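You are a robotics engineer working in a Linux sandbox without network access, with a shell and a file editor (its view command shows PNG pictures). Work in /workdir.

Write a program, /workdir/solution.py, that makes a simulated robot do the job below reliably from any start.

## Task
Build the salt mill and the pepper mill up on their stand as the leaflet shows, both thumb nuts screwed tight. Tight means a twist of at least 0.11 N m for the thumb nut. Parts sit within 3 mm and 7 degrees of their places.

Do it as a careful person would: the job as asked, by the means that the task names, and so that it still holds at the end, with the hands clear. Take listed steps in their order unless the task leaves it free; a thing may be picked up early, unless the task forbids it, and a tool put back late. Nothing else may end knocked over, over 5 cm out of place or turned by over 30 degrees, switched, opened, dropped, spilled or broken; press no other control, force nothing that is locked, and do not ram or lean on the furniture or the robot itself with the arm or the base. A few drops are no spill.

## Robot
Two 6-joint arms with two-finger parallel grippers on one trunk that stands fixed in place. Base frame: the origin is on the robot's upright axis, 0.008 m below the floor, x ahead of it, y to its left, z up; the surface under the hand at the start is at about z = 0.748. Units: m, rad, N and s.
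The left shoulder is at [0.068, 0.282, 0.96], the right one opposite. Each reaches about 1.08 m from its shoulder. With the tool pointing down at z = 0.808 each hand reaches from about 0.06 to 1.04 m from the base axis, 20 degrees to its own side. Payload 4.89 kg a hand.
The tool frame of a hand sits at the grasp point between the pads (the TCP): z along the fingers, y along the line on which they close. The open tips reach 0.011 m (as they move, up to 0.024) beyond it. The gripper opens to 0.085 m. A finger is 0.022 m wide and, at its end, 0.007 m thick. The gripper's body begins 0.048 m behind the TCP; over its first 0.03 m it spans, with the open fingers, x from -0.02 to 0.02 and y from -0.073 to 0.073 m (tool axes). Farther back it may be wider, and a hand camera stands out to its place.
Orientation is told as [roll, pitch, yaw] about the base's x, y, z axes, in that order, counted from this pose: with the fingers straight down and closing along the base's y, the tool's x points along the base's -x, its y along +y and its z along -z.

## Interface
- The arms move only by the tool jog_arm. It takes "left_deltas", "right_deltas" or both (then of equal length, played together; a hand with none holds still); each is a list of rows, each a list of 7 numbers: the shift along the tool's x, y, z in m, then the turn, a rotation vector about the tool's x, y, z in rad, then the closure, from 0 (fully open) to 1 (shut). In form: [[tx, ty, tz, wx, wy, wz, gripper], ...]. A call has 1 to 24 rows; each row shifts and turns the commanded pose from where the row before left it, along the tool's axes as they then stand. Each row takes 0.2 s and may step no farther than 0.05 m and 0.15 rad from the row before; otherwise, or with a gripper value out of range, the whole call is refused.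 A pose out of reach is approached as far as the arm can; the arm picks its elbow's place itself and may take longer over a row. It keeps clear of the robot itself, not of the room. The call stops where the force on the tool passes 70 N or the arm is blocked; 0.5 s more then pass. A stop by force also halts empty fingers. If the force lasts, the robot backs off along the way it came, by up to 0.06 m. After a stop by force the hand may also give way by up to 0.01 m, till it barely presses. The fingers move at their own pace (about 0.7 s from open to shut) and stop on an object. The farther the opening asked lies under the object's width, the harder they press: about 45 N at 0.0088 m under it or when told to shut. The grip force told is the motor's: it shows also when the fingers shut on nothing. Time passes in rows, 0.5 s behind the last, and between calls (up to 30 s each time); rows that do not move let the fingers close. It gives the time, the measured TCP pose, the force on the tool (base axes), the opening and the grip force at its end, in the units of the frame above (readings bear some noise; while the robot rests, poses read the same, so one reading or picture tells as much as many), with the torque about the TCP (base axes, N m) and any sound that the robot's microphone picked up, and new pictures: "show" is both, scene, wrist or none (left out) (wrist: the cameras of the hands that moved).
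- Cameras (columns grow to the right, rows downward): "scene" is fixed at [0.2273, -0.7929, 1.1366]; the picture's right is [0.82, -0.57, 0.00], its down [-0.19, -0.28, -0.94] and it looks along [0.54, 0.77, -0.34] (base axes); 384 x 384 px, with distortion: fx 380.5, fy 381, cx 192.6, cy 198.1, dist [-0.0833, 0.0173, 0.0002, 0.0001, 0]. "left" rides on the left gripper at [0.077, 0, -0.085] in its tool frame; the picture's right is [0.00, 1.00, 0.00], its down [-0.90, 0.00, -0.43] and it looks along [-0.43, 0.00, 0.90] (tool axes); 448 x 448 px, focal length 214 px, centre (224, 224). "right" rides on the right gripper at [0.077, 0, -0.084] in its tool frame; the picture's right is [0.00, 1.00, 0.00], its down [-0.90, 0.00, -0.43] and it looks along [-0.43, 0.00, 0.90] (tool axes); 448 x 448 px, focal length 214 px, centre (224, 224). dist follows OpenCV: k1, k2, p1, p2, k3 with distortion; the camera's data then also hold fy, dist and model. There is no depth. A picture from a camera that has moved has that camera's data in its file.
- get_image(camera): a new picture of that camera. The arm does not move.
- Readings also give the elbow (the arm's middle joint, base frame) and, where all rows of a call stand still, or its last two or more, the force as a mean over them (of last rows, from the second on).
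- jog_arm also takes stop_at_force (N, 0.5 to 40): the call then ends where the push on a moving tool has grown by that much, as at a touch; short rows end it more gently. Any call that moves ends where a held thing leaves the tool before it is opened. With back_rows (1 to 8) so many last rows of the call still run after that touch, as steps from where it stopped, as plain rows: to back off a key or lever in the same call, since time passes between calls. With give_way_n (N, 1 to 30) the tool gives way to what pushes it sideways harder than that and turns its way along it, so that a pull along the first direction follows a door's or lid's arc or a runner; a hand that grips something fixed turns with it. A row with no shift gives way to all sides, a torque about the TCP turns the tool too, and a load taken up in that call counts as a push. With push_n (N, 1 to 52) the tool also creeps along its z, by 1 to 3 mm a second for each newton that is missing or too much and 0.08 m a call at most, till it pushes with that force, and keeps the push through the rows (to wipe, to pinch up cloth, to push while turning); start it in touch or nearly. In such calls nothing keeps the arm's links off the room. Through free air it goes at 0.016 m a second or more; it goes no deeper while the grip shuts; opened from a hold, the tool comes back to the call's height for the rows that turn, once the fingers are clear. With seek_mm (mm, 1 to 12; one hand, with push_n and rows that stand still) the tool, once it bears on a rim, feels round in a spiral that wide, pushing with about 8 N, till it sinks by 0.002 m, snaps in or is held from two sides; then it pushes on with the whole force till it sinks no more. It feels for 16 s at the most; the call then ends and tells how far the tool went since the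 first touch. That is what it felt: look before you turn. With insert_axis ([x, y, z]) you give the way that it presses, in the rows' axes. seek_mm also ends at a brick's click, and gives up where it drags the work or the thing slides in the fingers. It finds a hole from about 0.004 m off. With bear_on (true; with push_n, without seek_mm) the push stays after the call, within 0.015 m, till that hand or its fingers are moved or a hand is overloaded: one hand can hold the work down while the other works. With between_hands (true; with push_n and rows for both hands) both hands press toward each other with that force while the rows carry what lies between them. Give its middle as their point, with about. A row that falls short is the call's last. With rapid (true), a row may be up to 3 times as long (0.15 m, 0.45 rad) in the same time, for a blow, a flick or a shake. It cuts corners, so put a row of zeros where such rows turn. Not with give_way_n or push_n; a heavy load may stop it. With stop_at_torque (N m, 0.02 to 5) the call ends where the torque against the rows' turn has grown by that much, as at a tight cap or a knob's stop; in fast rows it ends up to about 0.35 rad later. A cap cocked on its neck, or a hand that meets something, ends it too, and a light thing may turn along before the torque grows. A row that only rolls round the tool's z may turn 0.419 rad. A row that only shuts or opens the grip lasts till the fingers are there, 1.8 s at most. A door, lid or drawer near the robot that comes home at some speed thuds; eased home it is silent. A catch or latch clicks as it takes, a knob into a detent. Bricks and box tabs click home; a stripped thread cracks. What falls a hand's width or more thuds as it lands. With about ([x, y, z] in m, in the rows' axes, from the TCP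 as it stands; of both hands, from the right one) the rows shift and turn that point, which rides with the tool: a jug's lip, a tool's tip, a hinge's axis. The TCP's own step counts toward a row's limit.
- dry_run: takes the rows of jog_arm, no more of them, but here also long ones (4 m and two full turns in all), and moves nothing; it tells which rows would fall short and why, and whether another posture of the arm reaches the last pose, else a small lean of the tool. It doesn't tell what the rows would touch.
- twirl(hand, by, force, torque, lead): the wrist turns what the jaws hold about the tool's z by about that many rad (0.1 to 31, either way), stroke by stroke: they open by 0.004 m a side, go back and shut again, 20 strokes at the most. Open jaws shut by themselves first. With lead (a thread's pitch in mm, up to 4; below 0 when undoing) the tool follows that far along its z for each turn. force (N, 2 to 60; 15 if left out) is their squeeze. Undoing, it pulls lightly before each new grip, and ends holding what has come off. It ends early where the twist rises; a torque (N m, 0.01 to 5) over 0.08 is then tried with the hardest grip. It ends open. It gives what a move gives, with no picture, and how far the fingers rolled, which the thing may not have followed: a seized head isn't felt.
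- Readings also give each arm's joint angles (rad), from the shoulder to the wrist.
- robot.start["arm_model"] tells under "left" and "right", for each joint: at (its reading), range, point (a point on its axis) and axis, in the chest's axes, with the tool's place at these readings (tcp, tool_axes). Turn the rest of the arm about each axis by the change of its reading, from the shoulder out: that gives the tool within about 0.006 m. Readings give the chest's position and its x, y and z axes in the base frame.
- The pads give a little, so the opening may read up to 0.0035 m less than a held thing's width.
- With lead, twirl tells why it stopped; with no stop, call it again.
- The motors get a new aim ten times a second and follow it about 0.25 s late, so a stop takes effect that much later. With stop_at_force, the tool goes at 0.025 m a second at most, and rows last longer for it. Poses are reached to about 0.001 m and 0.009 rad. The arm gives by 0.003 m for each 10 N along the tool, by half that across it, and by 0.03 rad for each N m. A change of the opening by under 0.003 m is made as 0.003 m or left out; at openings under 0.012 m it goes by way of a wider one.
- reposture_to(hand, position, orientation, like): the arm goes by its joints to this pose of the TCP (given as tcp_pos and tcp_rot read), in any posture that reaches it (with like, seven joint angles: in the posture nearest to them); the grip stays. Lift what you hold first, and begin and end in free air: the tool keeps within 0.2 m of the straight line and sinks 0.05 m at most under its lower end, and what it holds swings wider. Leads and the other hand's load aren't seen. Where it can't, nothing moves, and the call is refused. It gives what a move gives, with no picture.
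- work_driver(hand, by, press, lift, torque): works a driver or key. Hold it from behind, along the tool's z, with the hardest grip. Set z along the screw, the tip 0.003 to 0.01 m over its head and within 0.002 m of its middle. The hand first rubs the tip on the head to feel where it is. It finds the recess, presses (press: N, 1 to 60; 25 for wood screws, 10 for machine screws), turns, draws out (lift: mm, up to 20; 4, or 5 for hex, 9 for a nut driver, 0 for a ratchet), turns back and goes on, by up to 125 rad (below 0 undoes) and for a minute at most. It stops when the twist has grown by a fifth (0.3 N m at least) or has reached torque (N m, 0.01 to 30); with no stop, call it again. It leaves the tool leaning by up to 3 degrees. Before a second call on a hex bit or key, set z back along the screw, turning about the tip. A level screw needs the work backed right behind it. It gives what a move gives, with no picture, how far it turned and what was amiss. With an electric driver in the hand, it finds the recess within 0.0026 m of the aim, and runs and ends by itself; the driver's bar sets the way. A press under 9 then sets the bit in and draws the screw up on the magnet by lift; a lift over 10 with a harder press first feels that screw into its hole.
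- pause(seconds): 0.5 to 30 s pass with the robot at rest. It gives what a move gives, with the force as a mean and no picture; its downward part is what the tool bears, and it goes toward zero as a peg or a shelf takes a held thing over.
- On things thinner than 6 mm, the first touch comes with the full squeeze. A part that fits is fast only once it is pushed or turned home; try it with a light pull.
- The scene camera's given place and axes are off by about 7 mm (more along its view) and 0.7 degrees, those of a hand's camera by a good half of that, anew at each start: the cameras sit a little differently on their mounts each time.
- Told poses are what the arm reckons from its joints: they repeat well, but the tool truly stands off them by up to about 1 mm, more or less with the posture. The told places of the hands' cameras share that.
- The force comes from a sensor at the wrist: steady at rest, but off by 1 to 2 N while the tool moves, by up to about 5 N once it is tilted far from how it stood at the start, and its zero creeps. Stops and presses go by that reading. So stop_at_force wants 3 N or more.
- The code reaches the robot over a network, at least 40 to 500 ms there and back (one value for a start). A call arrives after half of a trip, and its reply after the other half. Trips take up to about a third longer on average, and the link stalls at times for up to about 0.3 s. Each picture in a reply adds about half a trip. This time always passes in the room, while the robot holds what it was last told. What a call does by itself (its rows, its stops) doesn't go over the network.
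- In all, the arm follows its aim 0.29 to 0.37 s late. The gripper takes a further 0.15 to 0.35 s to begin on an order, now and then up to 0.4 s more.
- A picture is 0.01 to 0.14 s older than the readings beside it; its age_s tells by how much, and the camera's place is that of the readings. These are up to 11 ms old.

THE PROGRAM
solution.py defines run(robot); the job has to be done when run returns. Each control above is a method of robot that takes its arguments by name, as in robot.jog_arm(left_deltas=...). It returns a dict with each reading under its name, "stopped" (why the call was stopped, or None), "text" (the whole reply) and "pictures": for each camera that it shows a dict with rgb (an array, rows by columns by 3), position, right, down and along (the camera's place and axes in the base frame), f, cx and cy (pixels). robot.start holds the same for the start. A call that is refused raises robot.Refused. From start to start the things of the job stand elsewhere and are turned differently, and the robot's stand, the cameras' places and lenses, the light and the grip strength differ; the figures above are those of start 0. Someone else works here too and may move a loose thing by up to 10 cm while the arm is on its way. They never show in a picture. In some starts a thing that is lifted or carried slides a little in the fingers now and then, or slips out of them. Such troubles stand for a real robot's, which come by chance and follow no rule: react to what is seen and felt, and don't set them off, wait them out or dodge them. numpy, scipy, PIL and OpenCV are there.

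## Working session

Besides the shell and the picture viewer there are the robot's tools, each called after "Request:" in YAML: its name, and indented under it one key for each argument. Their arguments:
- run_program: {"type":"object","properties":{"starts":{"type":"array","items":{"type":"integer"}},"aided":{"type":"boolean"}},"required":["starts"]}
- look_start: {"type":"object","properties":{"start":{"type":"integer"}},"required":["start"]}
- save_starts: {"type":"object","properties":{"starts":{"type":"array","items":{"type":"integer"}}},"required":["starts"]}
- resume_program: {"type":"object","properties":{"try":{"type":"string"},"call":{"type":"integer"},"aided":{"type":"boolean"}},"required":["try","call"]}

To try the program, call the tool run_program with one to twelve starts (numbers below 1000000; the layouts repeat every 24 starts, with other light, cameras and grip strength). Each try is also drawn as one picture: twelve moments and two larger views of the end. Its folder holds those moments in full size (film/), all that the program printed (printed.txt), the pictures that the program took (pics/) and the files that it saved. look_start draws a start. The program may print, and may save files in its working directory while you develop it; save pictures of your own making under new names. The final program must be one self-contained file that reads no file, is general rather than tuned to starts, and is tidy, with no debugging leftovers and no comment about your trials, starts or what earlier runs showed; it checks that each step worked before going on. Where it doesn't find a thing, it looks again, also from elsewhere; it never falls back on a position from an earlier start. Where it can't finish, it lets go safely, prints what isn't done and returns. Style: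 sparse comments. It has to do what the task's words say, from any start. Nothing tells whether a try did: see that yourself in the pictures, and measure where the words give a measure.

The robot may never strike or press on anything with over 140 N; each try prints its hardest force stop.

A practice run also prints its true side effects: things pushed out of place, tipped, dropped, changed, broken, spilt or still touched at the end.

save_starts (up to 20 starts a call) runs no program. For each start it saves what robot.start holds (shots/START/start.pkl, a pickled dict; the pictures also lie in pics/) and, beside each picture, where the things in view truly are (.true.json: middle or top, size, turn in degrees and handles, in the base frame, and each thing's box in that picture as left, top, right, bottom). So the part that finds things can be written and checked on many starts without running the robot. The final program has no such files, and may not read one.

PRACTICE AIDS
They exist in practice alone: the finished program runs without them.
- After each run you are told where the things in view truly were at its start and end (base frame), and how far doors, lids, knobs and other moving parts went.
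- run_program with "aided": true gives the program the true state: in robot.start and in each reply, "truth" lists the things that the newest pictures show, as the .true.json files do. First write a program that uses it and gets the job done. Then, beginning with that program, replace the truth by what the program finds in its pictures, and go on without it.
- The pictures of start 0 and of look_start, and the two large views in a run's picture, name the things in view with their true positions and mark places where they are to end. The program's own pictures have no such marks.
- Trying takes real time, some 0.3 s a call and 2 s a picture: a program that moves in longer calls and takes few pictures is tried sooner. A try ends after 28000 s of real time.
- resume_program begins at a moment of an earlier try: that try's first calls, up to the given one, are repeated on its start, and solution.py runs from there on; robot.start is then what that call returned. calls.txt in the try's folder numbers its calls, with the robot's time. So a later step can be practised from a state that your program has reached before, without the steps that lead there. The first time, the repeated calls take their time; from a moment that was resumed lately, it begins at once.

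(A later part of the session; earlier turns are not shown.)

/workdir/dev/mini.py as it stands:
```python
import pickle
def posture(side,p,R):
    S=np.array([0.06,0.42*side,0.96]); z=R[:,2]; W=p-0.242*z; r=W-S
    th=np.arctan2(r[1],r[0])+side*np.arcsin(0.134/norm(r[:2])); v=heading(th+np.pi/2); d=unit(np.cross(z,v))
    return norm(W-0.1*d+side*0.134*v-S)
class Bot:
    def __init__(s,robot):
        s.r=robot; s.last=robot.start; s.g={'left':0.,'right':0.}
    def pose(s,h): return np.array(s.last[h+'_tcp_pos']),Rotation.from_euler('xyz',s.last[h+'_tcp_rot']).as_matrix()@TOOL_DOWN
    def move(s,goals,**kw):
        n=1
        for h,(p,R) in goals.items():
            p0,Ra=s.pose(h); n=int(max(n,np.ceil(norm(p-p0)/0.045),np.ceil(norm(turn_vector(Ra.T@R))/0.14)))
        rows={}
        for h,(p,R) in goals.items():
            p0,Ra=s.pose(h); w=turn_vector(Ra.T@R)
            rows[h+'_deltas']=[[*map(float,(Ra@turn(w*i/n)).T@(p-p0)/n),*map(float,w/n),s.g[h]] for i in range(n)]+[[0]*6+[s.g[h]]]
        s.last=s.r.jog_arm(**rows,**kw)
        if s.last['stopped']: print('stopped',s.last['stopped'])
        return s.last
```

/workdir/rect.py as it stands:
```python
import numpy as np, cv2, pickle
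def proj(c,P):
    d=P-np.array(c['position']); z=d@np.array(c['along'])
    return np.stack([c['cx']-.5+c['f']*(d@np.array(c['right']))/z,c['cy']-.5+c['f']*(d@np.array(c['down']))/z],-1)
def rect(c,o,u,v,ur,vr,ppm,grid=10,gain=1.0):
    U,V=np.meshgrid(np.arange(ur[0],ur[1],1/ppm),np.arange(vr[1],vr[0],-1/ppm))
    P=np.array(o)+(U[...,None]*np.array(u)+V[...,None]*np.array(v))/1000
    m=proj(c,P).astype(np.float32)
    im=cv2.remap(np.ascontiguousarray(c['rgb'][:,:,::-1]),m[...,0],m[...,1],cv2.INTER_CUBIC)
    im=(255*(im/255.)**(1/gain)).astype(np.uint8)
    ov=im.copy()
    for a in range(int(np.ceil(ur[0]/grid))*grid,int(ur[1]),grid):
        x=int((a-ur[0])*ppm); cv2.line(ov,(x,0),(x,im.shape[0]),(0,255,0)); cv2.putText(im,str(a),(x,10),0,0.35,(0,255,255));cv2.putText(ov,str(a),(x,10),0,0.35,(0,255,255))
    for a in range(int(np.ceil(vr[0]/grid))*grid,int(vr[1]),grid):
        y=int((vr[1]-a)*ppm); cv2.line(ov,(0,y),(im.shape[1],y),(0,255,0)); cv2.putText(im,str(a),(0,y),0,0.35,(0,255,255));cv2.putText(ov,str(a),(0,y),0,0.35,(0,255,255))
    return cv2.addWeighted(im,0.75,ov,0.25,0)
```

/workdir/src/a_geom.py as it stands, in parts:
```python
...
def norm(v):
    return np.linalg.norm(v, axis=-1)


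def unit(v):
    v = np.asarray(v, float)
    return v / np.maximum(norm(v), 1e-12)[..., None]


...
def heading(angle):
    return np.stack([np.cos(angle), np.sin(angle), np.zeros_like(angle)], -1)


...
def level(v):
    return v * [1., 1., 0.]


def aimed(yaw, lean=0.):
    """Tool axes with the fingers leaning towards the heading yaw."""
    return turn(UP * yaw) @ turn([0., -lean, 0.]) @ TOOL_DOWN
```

View /workdir/m.png

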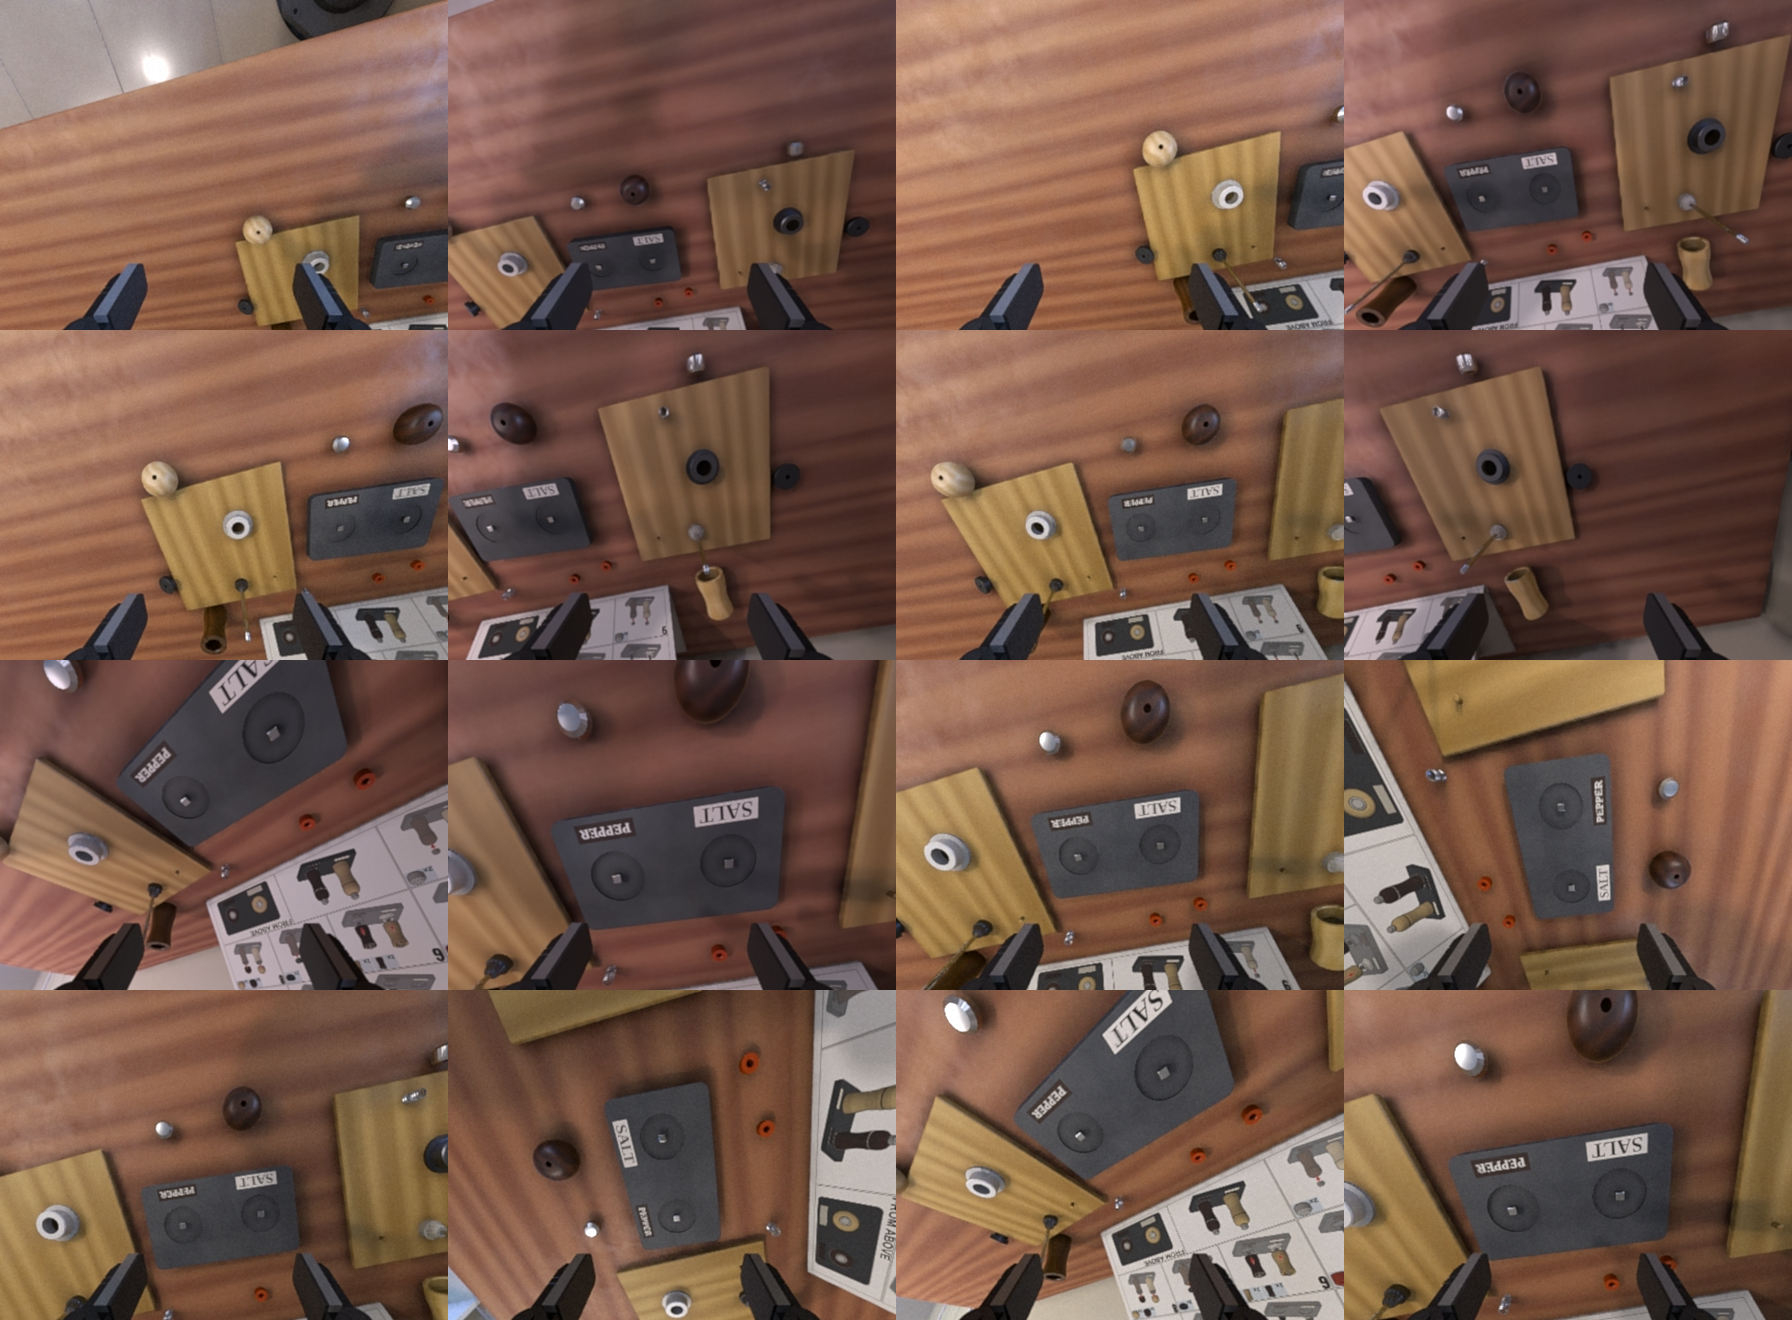

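```bash
cd /workdir
cat > dev/collect1.py <<'E'
def run(robot):
    b=Bot(robot); out=dict(survey=[],calib=[],close=[],truth={},start=robot.start)
    side=dict(left=1,right=-1)
    def keep(key,r,**kw):
        for h,c in r['pictures'].items():
            if h!='scene': out[key].append(dict(c,hand=h,tcp=b.pose(h),width=r[h+'_width'],truth=r['truth'],**kw))
        if key=='survey':
            for t in r['truth']: out['truth'][(t['name'],tuple(t['centre']))]=t
    def clip(h,p,R):
        p=np.array(p)
        while posture(side[h],p,R)>0.8: p=p-0.005*unit(level(p-[0.06,0.42*side[h],0]))
        return p,R
    for t in robot.start['truth']: out['truth'][(t['name'],tuple(t['centre']))]=t
    st=[t for t in robot.start['truth'] if 'stand' in t['name']][0]
    c=np.array(st['centre']); z0=st['foot_top_z'][0]
    for i,(x,lean) in enumerate(((-0.07,0),(0.07,0.1),(0.24,0.35))):
        for y in (0.09,0.25,0.41)[::1 if i%2 else -1]:
            keep('survey',b.move({'left':clip('left',[c[0]+x,c[1]+y,1.02],aimed(0,lean)),'right':clip('right',[c[0]+x,c[1]+y-0.5,1.02],aimed(0,lean))},show='wrist'))
    for h,o in (('left','right'),('right','left')):
        b.move({o:(np.array([0.5,0.55*side[o],1.03]),aimed(0)),h:(np.array([c[0],c[1]+.1*side[h],1.0]),aimed(0))})
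        for d,yaw,lean in [((0,0,.2),0,0),((0,0,.2),1.6,0),((0,0,.2),0,-.3),((0,0,.2),-1.6,0),((-.06,0.03,.2),-.5,.5),((0.0,0,.11),0,0)]:
            p=np.array([c[0],c[1],z0])+d
            if d[2]<.15: b.move({h:(p+[0,0,.09],aimed(0))})
            keep('calib',b.move({h:clip(h,p,aimed(yaw,lean))},show='wrist'))
        b.move({h:(p+[0,0,.12],aimed(0))})
        T=list(out['truth'].values())
        for k,t in sorted(enumerate(T),key=lambda kt:kt[1]['centre'][0]):
            q=np.array(t['centre'])
            if 'stand' in t['name'] or (q[1]-c[1])*side[h]<=0: continue
            for j in range(2):
                lean=0.0 if norm(q[:2]-[0.06,0.42*side[h]])<0.8 else 0.45
                yaw=0 if j==0 else -side[h]*0.9
                p=q+(0.05*heading(yaw) if j else 0)
                tops=[u['foot_top_z'][1]-(0.0 if norm(np.array(u['centre'][:2])-p[:2])<0.11 else 0.03) for u in T if norm(np.array(u['centre'][:2])-p[:2])<0.11 or norm(np.array(u['centre'][:2])-(p-0.1*heading(yaw))[:2])<0.07]
                p[2]=max([t['foot_top_z'][1]+0.05+0.02*j]+[z+0.03 for z in tops])
                p0,Ra=b.pose(h)
                b.move({h:(np.array([*p0[:2],max(p0[2],z0+.2)]),Ra)})
                b.move({h:clip(h,[*p[:2],max(p[2],z0+.2)],aimed(yaw,lean))})
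                keep('close',b.move({h:clip(h,p,aimed(yaw,lean))},show='wrist'),part=t)
        p0,Ra=b.pose(h)
        b.move({h:clip(h,[*p0[:2],z0+.24],Ra)})
    pickle.dump(out,open('data.pkl','wb'))
E
cat src/a_geom.py dev/mini.py dev/collect1.py > solution.py
```

```text
(no output)
```

Request:
run_program:
  starts: [0,1,3,9,10,11,12,15,16,19,21,22]
  aided: true

```text
start 0: the program ran to its end; ended at 246 s after 119 calls; force stops 0; side effects: none; picture: runs/010_start0/film.png
truly, at the start (base frame, m): slate mill stand middle [0.753, -0.1, 0.762], turned -88.0 degrees; white burr shaft middle [0.789, 0.154, 0.831], turned -78.0 degrees; white burr ring middle [0.785, -0.321, 0.77], turned 92.0 degrees; coil spring middle [0.749, 0.266, 0.771], turned 138.0 degrees; red bush middle [0.499, -0.071, 0.753], turned 81.0 degrees; pale mill body middle [0.87, -0.059, 0.792], turned -5.0 degrees; black shaft guide middle [0.556, 0.181, 0.755], turned -23.0 degrees; pale mill head middle [0.678, -0.426, 0.775], turned -158.0 degrees; grey burr shaft middle [0.886, -0.329, 0.831], turned -87.0 degrees; grey burr ring middle [0.705, 0.134, 0.77], turned -78.0 degrees; coil spring middle [0.633, -0.061, 0.759], turned 87.0 degrees; red bush middle [0.476, -0.355, 0.753], turned -67.0 degrees; dark mill body middle [0.882, -0.134, 0.792], turned 178.0 degrees; black shaft guide middle [0.726, -0.359, 0.768], turned 116.0 degrees; dark mill head middle [0.705, 0.055, 0.778], turned -133.0 degrees; thumb nut middle [0.864, 0.303, 0.757], turned -147.0 degrees
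truly, at the end (base frame, m): slate mill stand middle [0.753, -0.1, 0.762], turned -88.0 degrees; white burr shaft middle [0.789, 0.154, 0.831], turned -78.0 degrees; white burr ring middle [0.785, -0.321, 0.77], turned 92.0 degrees; coil spring middle [0.749, 0.266, 0.771], turned 138.0 degrees; red bush middle [0.499, -0.071, 0.753], turned 81.0 degrees; pale mill body middle [0.87, -0.059, 0.792], turned -5.0 degrees; black shaft guide middle [0.556, 0.181, 0.755], turned -23.0 degrees; pale mill head middle [0.678, -0.426, 0.775], turned -158.0 degrees; grey burr shaft middle [0.886, -0.329, 0.831], turned -87.0 degrees; grey burr ring middle [0.705, 0.134, 0.77], turned -78.0 degrees; coil spring middle [0.633, -0.061, 0.759], turned 87.0 degrees; red bush middle [0.476, -0.355, 0.753], turned -67.0 degrees; dark mill body middle [0.882, -0.134, 0.792], turned 178.0 degrees; black shaft guide middle [0.726, -0.359, 0.768], turned 116.0 degrees; dark mill head middle [0.705, 0.055, 0.778], turned -133.0 degrees; thumb nut middle [0.864, 0.303, 0.757], turned -147.0 degrees

start 1: the program ran to its end; ended at 242 s after 119 calls; force stops 0; side effects: none; picture: runs/010_start1/film.png
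truly, at the start (base frame, m): slate mill stand middle [0.608, 0.017, 0.755], turned -92.0 degrees; white burr shaft middle [0.752, 0.271, 0.823], turned -92.0 degrees; white burr ring middle [0.621, -0.229, 0.764], turned -93.0 degrees; coil spring middle [0.53, 0.358, 0.753], turned 76.0 degrees; red bush middle [0.621, 0.195, 0.759], turned 23.0 degrees; pale mill body middle [0.503, 0.279, 0.786], turned -4.0 degrees; black shaft guide middle [0.838, 0.291, 0.749], turned 110.0 degrees; pale mill head middle [0.49, -0.182, 0.766], turned 64.0 degrees; grey burr shaft middle [0.705, -0.235, 0.823], turned -93.0 degrees; grey burr ring middle [0.679, 0.264, 0.764], turned 147.0 degrees; coil spring middle [0.691, -0.103, 0.747], turned -6.0 degrees; red bush middle [0.734, -0.117, 0.747], turned 81.0 degrees; dark mill body middle [0.697, -0.356, 0.797], turned 162.0 degrees; black shaft guide middle [0.555, -0.233, 0.761], turned 79.0 degrees; dark mill head middle [0.718, 0.186, 0.771], turned 57.0 degrees; thumb nut middle [0.783, 0.199, 0.763], turned 64.0 degrees
truly, at the end (base frame, m): slate mill stand middle [0.608, 0.017, 0.755], turned -92.0 degrees; white burr shaft middle [0.752, 0.271, 0.823], turned -92.0 degrees; white burr ring middle [0.621, -0.229, 0.764], turned -93.0 degrees; coil spring middle [0.53, 0.358, 0.753], turned 76.0 degrees; red bush middle [0.621, 0.195, 0.759], turned 23.0 degrees; pale mill body middle [0.503, 0.279, 0.786], turned -4.0 degrees; black shaft guide middle [0.838, 0.291, 0.749], turned 110.0 degrees; pale mill head middle [0.49, -0.182, 0.766], turned 64.0 degrees; grey burr shaft middle [0.705, -0.235, 0.823], turned -93.0 degrees; grey burr ring middle [0.679, 0.264, 0.764], turned 147.0 degrees; coil spring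 middle [0.691, -0.103, 0.747], turned -6.0 degrees; red bush middle [0.734, -0.117, 0.747], turned 81.0 degrees; dark mill body middle [0.697, -0.356, 0.797], turned 162.0 degrees; black shaft guide middle [0.555, -0.233, 0.761], turned 79.0 degrees; dark mill head middle [0.718, 0.186, 0.771], turned 57.0 degrees; thumb nut middle [0.783, 0.199, 0.763], turned 64.0 degrees

start 3: the program ran to its end; ended at 263 s after 119 calls; force stops 0; side effects: none; picture: runs/010_start3/film.png
truly, at the start (base frame, m): slate mill stand middle [0.759, -0.02, 0.753], turned -82.0 degrees; white burr shaft middle [0.776, 0.27, 0.822], turned -79.0 degrees; white burr ring middle [0.764, -0.244, 0.761], turned 69.0 degrees; coil spring middle [0.606, 0.22, 0.762], turned -125.0 degrees; red bush middle [0.848, 0.105, 0.745], turned -162.0 degrees; pale mill body middle [0.897, 0.311, 0.764], turned 108.0 degrees; black shaft guide middle [0.688, 0.407, 0.747], turned -117.0 degrees; pale mill head middle [0.688, -0.367, 0.763], turned 86.0 degrees; grey burr shaft middle [0.886, -0.233, 0.822], turned -76.0 degrees; grey burr ring middle [0.674, 0.276, 0.761], turned -4.0 degrees; coil spring middle [0.91, -0.101, 0.75], turned 53.0 degrees; red bush middle [0.877, 0.038, 0.745], turned 155.0 degrees; dark mill body middle [0.97, -0.286, 0.784], turned -87.0 degrees; black shaft guide middle [0.887, -0.378, 0.753], turned 97.0 degrees; dark mill head middle [0.617, 0.007, 0.757], turned 171.0 degrees; thumb nut middle [0.551, 0.26, 0.75], turned -80.0 degrees
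truly, at the end (base frame, m): slate mill stand middle [0.759, -0.02, 0.753], turned -82.0 degrees; white burr shaft middle [0.776, 0.27, 0.822], turned -79.0 degrees; white burr ring middle [0.764, -0.244, 0.761], turned 69.0 degrees; coil spring middle [0.606, 0.22, 0.762], turned -125.0 degrees; red bush middle [0.848, 0.105, 0.745], turned -162.0 degrees; pale mill body middle [0.897, 0.311, 0.764], turned 108.0 degrees; black shaft guide middle [0.688, 0.407, 0.747], turned -117.0 degrees; pale mill head middle [0.688, -0.367, 0.763], turned 86.0 degrees; grey burr shaft middle [0.886, -0.233, 0.822], turned -76.0 degrees; grey burr ring middle [0.674, 0.276, 0.761], turned -4.0 degrees; coil spring middle [0.91, -0.101, 0.75], turned 53.0 degrees; red bush middle [0.877, 0.038, 0.745], turned 155.0 degrees; dark mill body middle [0.97, -0.286, 0.784], turned -87.0 degrees; black shaft guide middle [0.887, -0.378, 0.753], turned 97.0 degrees; dark mill head middle [0.601, 0.082, 0.757], turned 172.0 degrees; thumb nut middle [0.551, 0.26, 0.75], turned -80.0 degrees

start 9: the program ran to its end; ended at 236 s after 131 calls; force stops 0; side effects: none; picture: runs/010_start9/film.png
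truly, at the start (base frame, m): slate mill stand middle [0.767, 0.01, 0.751], turned 167.0 degrees; white burr shaft middle [0.856, 0.265, 0.816], turned -85.0 degrees; white burr ring middle [0.866, -0.191, 0.759], turned -51.0 degrees; coil spring middle [0.725, 0.381, 0.748], turned 124.0 degrees; red bush middle [0.782, 0.444, 0.743], turned -125.0 degrees; pale mill body middle [0.783, 0.36, 0.791], turned 41.0 degrees; black shaft guide middle [0.666, 0.325, 0.756], turned 7.0 degrees; pale mill head middle [0.689, -0.247, 0.754], turned 143.0 degrees; grey burr shaft middle [0.938, -0.182, 0.816], turned -77.0 degrees; grey burr ring middle [0.776, 0.255, 0.759], turned -85.0 degrees; coil spring middle [0.841, -0.276, 0.76], turned -1.0 degrees; red bush middle [0.722, -0.18, 0.743], turned 50.0 degrees; dark mill body middle [1.024, -0.3, 0.78], turned -169.0 degrees; black shaft guide middle [0.9, -0.322, 0.751], turned -38.0 degrees; dark mill head middle [0.687, 0.14, 0.761], turned 167.0 degrees; thumb nut middle [0.87, 0.354, 0.758], turned -59.0 degrees
truly, at the end (base frame, m): slate mill stand middle [0.767, 0.01, 0.751], turned 167.0 degrees; white burr shaft middle [0.856, 0.265, 0.816], turned -85.0 degrees; white burr ring middle [0.866, -0.191, 0.759], turned -51.0 degrees; pale mill body middle [0.783, 0.36, 0.791], turned 41.0 degrees; black shaft guide middle [0.666, 0.325, 0.756], turned 7.0 degrees; pale mill head middle [0.689, -0.247, 0.754], turned 143.0 degrees; grey burr shaft middle [0.938, -0.182, 0.816], turned -77.0 degrees; grey burr ring middle [0.776, 0.255, 0.759], turned -85.0 degrees; coil spring middle [0.841, -0.276, 0.76], turned -1.0 degrees; red bush middle [0.722, -0.18, 0.743], turned 50.0 degrees; dark mill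 body middle [1.024, -0.3, 0.78], turned -169.0 degrees; black shaft guide middle [0.9, -0.322, 0.751], turned -38.0 degrees; dark mill head middle [0.687, 0.14, 0.761], turned 167.0 degrees; thumb nut middle [0.87, 0.354, 0.758], turned -59.0 degrees; thumb nut middle [0.777, -0.279, 0.758], turned 26.0 degrees; right mill board middle [0.866, -0.208, 0.748], turned -77.0 degrees

start 10: the program ran to its end; ended at 217 s after 119 calls; force stops 0; side effects: none; picture: runs/010_start10/film.png
truly, at the start (base frame, m): slate mill stand middle [0.689, -0.035, 0.751], turned -76.0 degrees; white burr shaft middle [0.781, 0.205, 0.824], turned -97.0 degrees; white burr ring middle [0.616, -0.276, 0.76], turned -97.0 degrees; coil spring middle [0.812, 0.011, 0.748], turned 158.0 degrees; red bush middle [0.637, 0.343, 0.755], turned -63.0 degrees; pale mill body middle [0.699, 0.436, 0.762], turned -97.0 degrees; black shaft guide middle [0.879, 0.295, 0.744], turned -134.0 degrees; pale mill head middle [0.572, -0.361, 0.768], turned 51.0 degrees; grey burr shaft middle [0.706, -0.288, 0.824], turned -97.0 degrees; grey burr ring middle [0.647, 0.249, 0.76], turned -87.0 degrees; coil spring middle [0.78, -0.205, 0.748], turned -42.0 degrees; red bush middle [0.569, 0.023, 0.742], turned 99.0 degrees; dark mill body middle [0.501, -0.244, 0.796], turned 153.0 degrees; black shaft guide middle [0.505, -0.024, 0.744], turned 0.0 degrees; dark mill head middle [0.56, 0.347, 0.762], turned 74.0 degrees; thumb nut middle [0.8, 0.05, 0.749], turned -81.0 degrees
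truly, at the end (base frame, m): slate mill stand middle [0.689, -0.035, 0.751], turned -76.0 degrees; white burr shaft middle [0.781, 0.205, 0.824], turned -97.0 degrees; white burr ring middle [0.616, -0.276, 0.76], turned -97.0 degrees; coil spring middle [0.812, 0.011, 0.748], turned 158.0 degrees; red bush middle [0.637, 0.343, 0.755], turned -63.0 degrees; pale mill body middle [0.699, 0.436, 0.762], turned -97.0 degrees; black shaft guide middle [0.879, 0.295, 0.744], turned -134.0 degrees; pale mill head middle [0.572, -0.361, 0.768], turned 51.0 degrees; grey burr shaft middle [0.706, -0.288, 0.824], turned -97.0 degrees; grey burr ring middle [0.647, 0.249, 0.76], turned -87.0 degrees; coil spring middle [0.78, -0.205, 0.748], turned -42.0 degrees; red bush middle [0.569, 0.023, 0.742], turned 99.0 degrees; dark mill body middle [0.501, -0.244, 0.796], turned 153.0 degrees; black shaft guide middle [0.505, -0.024, 0.744], turned 0.0 degrees; dark mill head middle [0.56, 0.347, 0.762], turned 74.0 degrees; thumb nut middle [0.8, 0.05, 0.749], turned -81.0 degrees

start 11: the program ran to its end; ended at 220 s after 125 calls; force stops 0; side effects: none; picture: runs/010_start11/film.png
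truly, at the start (base frame, m): slate mill stand middle [0.705, -0.056, 0.756], turned -108.0 degrees; white burr shaft middle [0.855, 0.155, 0.826], turned -102.0 degrees; white burr ring middle [0.66, -0.284, 0.765], turned -102.0 degrees; coil spring middle [0.797, 0.112, 0.766], turned 16.0 degrees; pale mill body middle [0.985, 0.188, 0.766], turned 73.0 degrees; black shaft guide middle [0.682, 0.33, 0.757], turned -49.0 degrees; pale mill head middle [0.602, -0.227, 0.772], turned 91.0 degrees; grey burr shaft middle [0.746, -0.304, 0.826], turned -102.0 degrees; grey burr ring middle [0.813, 0.232, 0.765], turned -9.0 degrees; coil spring middle [0.844, -0.07, 0.753], turned -146.0 degrees; red bush middle [0.619, -0.446, 0.748], turned 102.0 degrees; dark mill body middle [0.467, -0.236, 0.766], turned -108.0 degrees; black shaft guide middle [0.717, -0.404, 0.762], turned 44.0 degrees; dark mill head middle [0.922, 0.304, 0.76], turned 72.0 degrees; thumb nut middle [0.599, 0.006, 0.751], turned -170.0 degrees; thumb nut middle [0.823, -0.411, 0.751], turned 14.0 degrees
truly, at the end (base frame, m): slate mill stand middle [0.705, -0.056, 0.756], turned -108.0 degrees; white burr shaft middle [0.855, 0.155, 0.826], turned -102.0 degrees; white burr ring middle [0.66, -0.284, 0.765], turned -102.0 degrees; coil spring middle [0.797, 0.112, 0.766], turned 16.0 degrees; red bush middle [0.906, 0.106, 0.748], turned 84.0 degrees; pale mill body middle [0.985, 0.188, 0.766], turned 73.0 degrees; black shaft guide middle [0.682, 0.33, 0.757], turned -49.0 degrees; pale mill head middle [0.602, -0.227, 0.772], turned 91.0 degrees; grey burr shaft middle [0.746, -0.304, 0.826], turned -102.0 degrees; grey burr ring middle [0.813, 0.232, 0.765], turned -9.0 degrees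; coil spring middle [0.844, -0.07, 0.753], turned -146.0 degrees; red bush middle [0.619, -0.446, 0.748], turned 102.0 degrees; dark mill body middle [0.467, -0.236, 0.766], turned -108.0 degrees; black shaft guide middle [0.717, -0.404, 0.762], turned 44.0 degrees; dark mill head middle [0.922, 0.304, 0.76], turned 72.0 degrees; thumb nut middle [0.599, 0.006, 0.751], turned -170.0 degrees

start 12: the program ran to its end; ended at 273 s after 125 calls; force stops 0; side effects: none; picture: runs/010_start12/film.png
truly, at the start (base frame, m): slate mill stand middle [0.714, -0.064, 0.758], turned 164.0 degrees; white burr shaft middle [0.85, 0.154, 0.829], turned -94.0 degrees; white burr ring middle [0.698, -0.314, 0.766], turned -87.0 degrees; coil spring middle [0.843, -0.169, 0.755], turned 92.0 degrees; red bush middle [0.811, 0.372, 0.749], turned -35.0 degrees; pale mill body middle [0.831, 0.091, 0.802], turned -154.0 degrees; black shaft guide middle [0.68, 0.341, 0.751], turned -51.0 degrees; pale mill head middle [0.804, -0.467, 0.762], turned -137.0 degrees; grey burr shaft middle [0.786, -0.311, 0.829], turned -87.0 degrees; grey burr ring middle [0.805, 0.218, 0.766], turned 107.0 degrees; coil spring middle [0.725, -0.25, 0.767], turned 26.0 degrees; red bush middle [0.818, -0.237, 0.762], turned -40.0 degrees; dark mill body middle [0.756, -0.39, 0.802], turned -174.0 degrees; black shaft guide middle [0.664, -0.199, 0.759], turned 20.0 degrees; dark mill head middle [0.66, 0.125, 0.774], turned -26.0 degrees; thumb nut middle [0.917, 0.257, 0.753], turned 149.0 degrees
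truly, at the end (base frame, m): slate mill stand middle [0.714, -0.064, 0.758], turned 164.0 degrees; white burr shaft middle [0.85, 0.154, 0.829], turned -94.0 degrees; white burr ring middle [0.698, -0.314, 0.766], turned -87.0 degrees; coil spring middle [0.843, -0.169, 0.755], turned 92.0 degrees; red bush middle [0.811, 0.372, 0.749], turned -35.0 degrees; pale mill body middle [0.831, 0.091, 0.802], turned -154.0 degrees; black shaft guide middle [0.68, 0.341, 0.751], turned -51.0 degrees; pale mill head middle [0.804, -0.467, 0.762], turned -137.0 degrees; grey burr shaft middle [0.786, -0.311, 0.829], turned -87.0 degrees; grey burr ring middle [0.805, 0.218, 0.766], turned 107.0 degrees; coil spring middle [0.725, -0.25, 0.767], turned 26.0 degrees; red bush middle [0.818, -0.237, 0.762], turned -40.0 degrees; dark mill body middle [0.756, -0.39, 0.802], turned -174.0 degrees; black shaft guide middle [0.664, -0.199, 0.759], turned 20.0 degrees; dark mill head middle [0.66, 0.125, 0.774], turned -26.0 degrees; thumb nut middle [0.917, 0.257, 0.753], turned 149.0 degrees

start 15: the program ran to its end; ended at 236 s after 125 calls; force stops 0; side effects: none; picture: runs/010_start15/film.png
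truly, at the start (base frame, m): slate mill stand middle [0.673, 0.102, 0.743], turned -147.0 degrees; white burr shaft middle [0.704, 0.327, 0.808], turned -91.0 degrees; white burr ring middle [0.662, -0.128, 0.751], turned -86.0 degrees; coil spring middle [0.74, 0.404, 0.752], turned -20.0 degrees; red bush middle [0.554, 0.242, 0.747], turned -67.0 degrees; pale mill body middle [0.524, 0.428, 0.783], turned 106.0 degrees; black shaft guide middle [0.792, 0.369, 0.737], turned 163.0 degrees; pale mill head middle [0.652, -0.061, 0.758], turned 111.0 degrees; grey burr shaft middle [0.742, -0.124, 0.808], turned -86.0 degrees; grey burr ring middle [0.58, 0.318, 0.751], turned -95.0 degrees; coil spring middle [0.607, -0.159, 0.752], turned -54.0 degrees; red bush middle [0.651, -0.279, 0.735], turned 173.0 degrees; dark mill body middle [0.828, -0.256, 0.753], turned 61.0 degrees; black shaft guide middle [0.57, -0.053, 0.748], turned -131.0 degrees; dark mill head middle [0.619, 0.529, 0.747], turned 113.0 degrees; thumb nut middle [0.669, 0.2, 0.739], turned -142.0 degrees
truly, at the end (base frame, m): slate mill stand middle [0.673, 0.102, 0.743], turned -147.0 degrees; white burr shaft middle [0.704, 0.327, 0.808], turned -91.0 degrees; white burr ring middle [0.662, -0.128, 0.751], turned -86.0 degrees; coil spring middle [0.74, 0.404, 0.752], turned -20.0 degrees; red bush middle [0.554, 0.242, 0.747], turned -67.0 degrees; pale mill body middle [0.524, 0.428, 0.783], turned 106.0 degrees; black shaft guide middle [0.792, 0.369, 0.737], turned 163.0 degrees; pale mill head middle [0.652, -0.061, 0.758], turned 111.0 degrees; grey burr shaft middle [0.742, -0.124, 0.808], turned -86.0 degrees; grey burr ring middle [0.58, 0.318, 0.751], turned -95.0 degrees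; coil spring middle [0.607, -0.159, 0.752], turned -54.0 degrees; red bush middle [0.651, -0.279, 0.735], turned 173.0 degrees; dark mill body middle [0.828, -0.256, 0.753], turned 61.0 degrees; black shaft guide middle [0.57, -0.053, 0.748], turned -131.0 degrees; dark mill head middle [0.619, 0.529, 0.747], turned 113.0 degrees; thumb nut middle [0.669, 0.2, 0.739], turned -142.0 degrees

start 16: the program ran to its end; ended at 227 s after 125 calls; force stops 0; side effects: none; picture: runs/010_start16/film.png
truly, at the start (base frame, m): slate mill stand middle [0.729, -0.006, 0.759], turned 74.0 degrees; white burr shaft middle [0.85, 0.214, 0.822], turned -103.0 degrees; white burr ring middle [0.655, -0.225, 0.767], turned -12.0 degrees; coil spring middle [0.582, 0.013, 0.756], turned -1.0 degrees; red bush middle [0.712, 0.127, 0.751], turned -94.0 degrees; pale mill body middle [0.834, 0.019, 0.768], turned -167.0 degrees; black shaft guide middle [0.951, 0.271, 0.753], turned -23.0 degrees; pale mill head middle [0.638, -0.402, 0.762], turned -23.0 degrees; grey burr shaft middle [0.726, -0.287, 0.822], turned -114.0 degrees; grey burr ring middle [0.773, 0.229, 0.767], turned -103.0 degrees; coil spring middle [0.517, -0.262, 0.751], turned 69.0 degrees; red bush middle [0.798, -0.067, 0.751], turned 121.0 degrees; dark mill body middle [0.776, -0.399, 0.768], turned 65.0 degrees; black shaft guide middle [0.533, -0.217, 0.753], turned 6.0 degrees; dark mill head middle [0.65, 0.364, 0.762], turned -7.0 degrees; thumb nut middle [0.662, 0.276, 0.755], turned 23.0 degrees
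truly, at the end (base frame, m): slate mill stand middle [0.729, -0.006, 0.759], turned 74.0 degrees; white burr shaft middle [0.85, 0.214, 0.822], turned -103.0 degrees; white burr ring middle [0.655, -0.225, 0.767], turned -12.0 degrees; red bush middle [0.712, 0.127, 0.751], turned -94.0 degrees; pale mill body middle [0.834, 0.019, 0.768], turned -167.0 degrees; black shaft guide middle [0.951, 0.271, 0.753], turned -23.0 degrees; pale mill head middle [0.638, -0.402, 0.762], turned -23.0 degrees; grey burr shaft middle [0.726, -0.287, 0.822], turned -114.0 degrees; grey burr ring middle [0.773, 0.229, 0.767], turned -103.0 degrees; coil spring middle [0.517, -0.262, 0.751], turned 69.0 degrees; red bush middle [0.798, -0.067, 0.751], turned 121.0 degrees; dark mill body middle [0.776, -0.399, 0.768], turned 65.0 degrees; black shaft guide middle [0.533, -0.217, 0.753], turned 6.0 degrees; dark mill head middle [0.65, 0.364, 0.762], turned -7.0 degrees; thumb nut middle [0.662, 0.276, 0.755], turned 23.0 degrees; thumb nut middle [0.834, -0.1, 0.755], turned 76.0 degrees

start 19: the program ran to its end; ended at 249 s after 125 calls; force stops 0; side effects: none; picture: runs/010_start19/film.png
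truly, at the start (base frame, m): slate mill stand middle [0.768, -0.06, 0.752], turned -95.0 degrees; white burr shaft middle [0.856, 0.185, 0.825], turned -99.0 degrees; white burr ring middle [0.709, -0.277, 0.761], turned 6.0 degrees; coil spring middle [0.672, 0.216, 0.762], turned 174.0 degrees; red bush middle [0.667, 0.104, 0.756], turned 74.0 degrees; pale mill body middle [0.869, 0.305, 0.797], turned -102.0 degrees; black shaft guide middle [0.802, 0.108, 0.758], turned -138.0 degrees; pale mill head middle [0.728, -0.469, 0.756], turned 109.0 degrees; grey burr shaft middle [0.834, -0.305, 0.825], turned -95.0 degrees; grey burr ring middle [0.77, 0.221, 0.761], turned 97.0 degrees; red bush middle [0.802, -0.458, 0.746], turned 174.0 degrees; dark mill body middle [0.803, -0.248, 0.797], turned 85.0 degrees; black shaft guide middle [0.601, -0.355, 0.748], turned 68.0 degrees; dark mill head middle [0.651, 0.002, 0.756], turned -80.0 degrees; thumb nut middle [0.768, 0.279, 0.76], turned 67.0 degrees; thumb nut middle [0.88, -0.424, 0.747], turned 94.0 degrees
truly, at the end (base frame, m): slate mill stand middle [0.768, -0.06, 0.752], turned -95.0 degrees; white burr shaft middle [0.856, 0.185, 0.825], turned -99.0 degrees; white burr ring middle [0.709, -0.277, 0.761], turned 6.0 degrees; red bush middle [0.667, 0.104, 0.756], turned 74.0 degrees; pale mill body middle [0.869, 0.305, 0.797], turned -102.0 degrees; black shaft guide middle [0.802, 0.108, 0.758], turned -138.0 degrees; pale mill head middle [0.728, -0.469, 0.756], turned 109.0 degrees; grey burr shaft middle [0.834, -0.305, 0.825], turned -95.0 degrees; grey burr ring middle [0.77, 0.221, 0.761], turned 97.0 degrees; coil spring middle [0.897, -0.238, 0.743], turned 87.0 degrees; red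 bush middle [0.802, -0.458, 0.746], turned 174.0 degrees; dark mill body middle [0.803, -0.248, 0.797], turned 85.0 degrees; black shaft guide middle [0.601, -0.355, 0.748], turned 68.0 degrees; dark mill head middle [0.651, 0.002, 0.756], turned -80.0 degrees; thumb nut middle [0.768, 0.279, 0.76], turned 67.0 degrees; thumb nut middle [0.88, -0.424, 0.747], turned 94.0 degrees

start 21: the program ran to its end; ended at 242 s after 131 calls; force stops 0; side effects: none; picture: runs/010_start21/film.png
truly, at the start (base frame, m): slate mill stand middle [0.684, 0.076, 0.749], turned -88.0 degrees; white burr shaft middle [0.758, 0.336, 0.816], turned -89.0 degrees; white burr ring middle [0.69, -0.132, 0.757], turned 172.0 degrees; coil spring middle [0.806, 0.324, 0.746], turned 93.0 degrees; red bush middle [0.792, 0.472, 0.744], turned -1.0 degrees; pale mill body middle [0.864, 0.394, 0.759], turned 90.0 degrees; black shaft guide middle [0.534, 0.397, 0.743], turned 175.0 degrees; pale mill head middle [0.618, -0.206, 0.764], turned 159.0 degrees; grey burr shaft middle [0.76, -0.167, 0.816], turned -90.0 degrees; grey burr ring middle [0.666, 0.359, 0.757], turned 13.0 degrees; coil spring middle [0.774, 0.212, 0.746], turned 14.0 degrees; red bush middle [0.552, 0.129, 0.741], turned 29.0 degrees; dark mill body middle [0.793, 0.015, 0.779], turned 121.0 degrees; black shaft guide middle [0.52, 0.066, 0.743], turned 37.0 degrees; dark mill head middle [0.695, 0.242, 0.764], turned -178.0 degrees; thumb nut middle [0.837, 0.456, 0.745], turned 38.0 degrees
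truly, at the end (base frame, m): slate mill stand middle [0.684, 0.076, 0.749], turned -88.0 degrees; white burr shaft middle [0.758, 0.336, 0.816], turned -89.0 degrees; white burr ring middle [0.69, -0.132, 0.757], turned 172.0 degrees; coil spring middle [0.806, 0.324, 0.746], turned 93.0 degrees; red bush middle [0.792, 0.472, 0.744], turned -1.0 degrees; pale mill body middle [0.864, 0.394, 0.759], turned 90.0 degrees; black shaft guide middle [0.534, 0.397, 0.743], turned 175.0 degrees; pale mill head middle [0.618, -0.206, 0.764], turned 159.0 degrees; grey burr shaft middle [0.76, -0.167, 0.816], turned -90.0 degrees; grey burr ring middle [0.666, 0.359, 0.757], turned 13.0 degrees; coil spring middle [0.774, 0.212, 0.746], turned 14.0 degrees; red bush middle [0.552, 0.129, 0.741], turned 29.0 degrees; dark mill body middle [0.793, 0.015, 0.779], turned 121.0 degrees; black shaft guide middle [0.52, 0.066, 0.743], turned 37.0 degrees; dark mill head middle [0.695, 0.242, 0.764], turned -178.0 degrees; thumb nut middle [0.822, -0.07, 0.745], turned -53.0 degrees

start 22: the program ran to its end; ended at 238 s after 131 calls; force stops 0; side effects: none; picture: runs/010_start22/film.png
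truly, at the start (base frame, m): slate mill stand middle [0.794, -0.051, 0.757], turned 147.0 degrees; white burr shaft middle [0.889, 0.144, 0.825], turned -105.0 degrees; white burr ring middle [0.71, -0.277, 0.765], turned -31.0 degrees; coil spring middle [0.756, 0.204, 0.766], turned 143.0 degrees; red bush middle [0.863, 0.345, 0.749], turned 71.0 degrees; pale mill body middle [0.984, 0.28, 0.787], turned 118.0 degrees; black shaft guide middle [0.739, 0.274, 0.763], turned -72.0 degrees; pale mill head middle [0.664, -0.45, 0.761], turned 105.0 degrees; grey burr shaft middle [0.768, -0.32, 0.825], turned -105.0 degrees; grey burr ring middle [0.824, 0.179, 0.765], turned 77.0 degrees; coil spring middle [0.713, -0.168, 0.754], turned -76.0 degrees; red bush middle [0.544, -0.016, 0.749], turned -112.0 degrees; dark mill body middle [0.814, -0.445, 0.787], turned 144.0 degrees; black shaft guide middle [0.557, -0.355, 0.763], turned 43.0 degrees; dark mill head middle [0.677, 0.295, 0.761], turned 172.0 degrees; thumb nut middle [0.905, 0.299, 0.753], turned -15.0 degrees
truly, at the end (base frame, m): slate mill stand middle [0.794, -0.051, 0.757], turned 147.0 degrees; white burr shaft middle [0.889, 0.144, 0.825], turned -105.0 degrees; white burr ring middle [0.71, -0.277, 0.765], turned -31.0 degrees; coil spring middle [0.756, 0.204, 0.766], turned 143.0 degrees; red bush middle [0.863, 0.345, 0.749], turned 71.0 degrees; pale mill body middle [0.984, 0.28, 0.787], turned 118.0 degrees; black shaft guide middle [0.739, 0.274, 0.763], turned -72.0 degrees; pale mill head middle [0.664, -0.45, 0.761], turned 105.0 degrees; grey burr shaft middle [0.768, -0.32, 0.825], turned -105.0 degrees; grey burr ring middle [0.824, 0.179, 0.765], turned 77.0 degrees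; coil spring middle [0.713, -0.168, 0.754], turned -76.0 degrees; red bush middle [0.544, -0.016, 0.749], turned -112.0 degrees; dark mill body middle [0.814, -0.445, 0.787], turned 144.0 degrees; black shaft guide middle [0.557, -0.355, 0.763], turned 43.0 degrees; dark mill head middle [0.677, 0.295, 0.761], turned 172.0 degrees; thumb nut middle [0.905, 0.299, 0.753], turned -15.0 degrees
```

```bash
cd /workdir; for d in runs/010_start*; do cp $d/data.pkl data/s${d##*start}.pkl; cat $d/printed.txt; done; cat > dev/load.py <<'E'
import pickle,glob,numpy as np
np.set_printoptions(suppress=True,precision=4,linewidth=160)
STARTS=sorted(int(f[6:-4]) for f in glob.glob('data/s*.pkl'))
def load(s):
    d=pickle.load(open(f'data/s{s}.pkl','rb'))
    T=dict(d['truth'])
    for c in d['calib']+d.get('close',[]):
        for t in c['truth']:
            n=sum(k[0]==t['name'] for k in T)
            if n<(2 if t['name'] in('thumb nut','coil spring','red bush','black shaft guide') else 1): T[(t['name'],tuple(t['centre']))]=t
    d['T']=list(T.values()); return d
E
python3 - <<'E'
import sys; sys.path.insert(0,'dev')
from load import *
for s in STARTS:
    d=load(s); print(s,len(d['T']),[(t['name'][:12],t['centre'],t['size'],t['yaw']) for t in d['T'] if 'board' in t['name'] or not any(k in t['name'] for k in ('burr','mill','nut','bush','spring','guide'))],[t['tilt'] for t in d['T'] if 'nut' in t['name']])
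E
```

```text
0 16 [] [0]
1 16 [] [0]
3 16 [] [88]
9 20 [('right mill b', [0.866, -0.208, 0.748], [0.219, 0.228, 0.02], -77.0), ('left mill bo', [0.779, 0.267, 0.748], [0.219, 0.228, 0.02], -85.0)] [0, 0]
10 16 [] [131]
11 17 [] [0, 0]
12 17 [] [0, 0]
15 17 [] [180, 0]
16 17 [] [0, 0]
19 17 [] [0, 0]
21 20 [('left mill bo', [0.679, 0.345, 0.746], [0.226, 0.236, 0.021], -89.0), ('right mill b', [0.681, -0.177, 0.746], [0.226, 0.236, 0.021], -90.0)] [0, 0]
22 20 [('left mill bo', [0.815, 0.174, 0.754], [0.229, 0.239, 0.021], -105.0), ('right mill b', [0.688, -0.31, 0.754], [0.229, 0.239, 0.021], -105.0)] [0, 0]
```

```bash
cd /workdir; python3 - <<'E'
import sys; sys.path.insert(0,'dev')
from load import *
from rect import *
d=load(0); t=[t for t in d['T'] if 'stand' in t['name']][0]
a=np.radians(t['yaw']); u=[np.cos(a),np.sin(a),0]; v=[-np.sin(a),np.cos(a),0]
im=rect(d['calib'][11],[*t['centre'][:2],0.748+0.021],u,v,(-110,110),(-66,66),5,10,1.6)
c=d['calib'][11]
f=cv2.resize((255*(c['rgb'][240:448,:,::-1]/255)**.6).astype(np.uint8),None,fx=3.9,fy=3.9,interpolation=cv2.INTER_CUBIC)
c=pickle.load(open('runs/007_start0/grip0.pkl','rb'))
c=d['survey'][7]
g=rect(d['calib'][10],[t['centre'][0],t['centre'][1]+.05,0.748+0.027],u,v,(-16,16),(-8,25),20,5,1.6)
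top=np.hstack([im[:660],g[:660]]); W=max(top.shape[1],f.shape[1])
pad=lambda x: np.pad(x,((0,0),(0,W-x.shape[1]),(0,0)))
cv2.imwrite('m.png',np.vstack([pad(top),pad(f)]))
E
```

```text
(no output)
```

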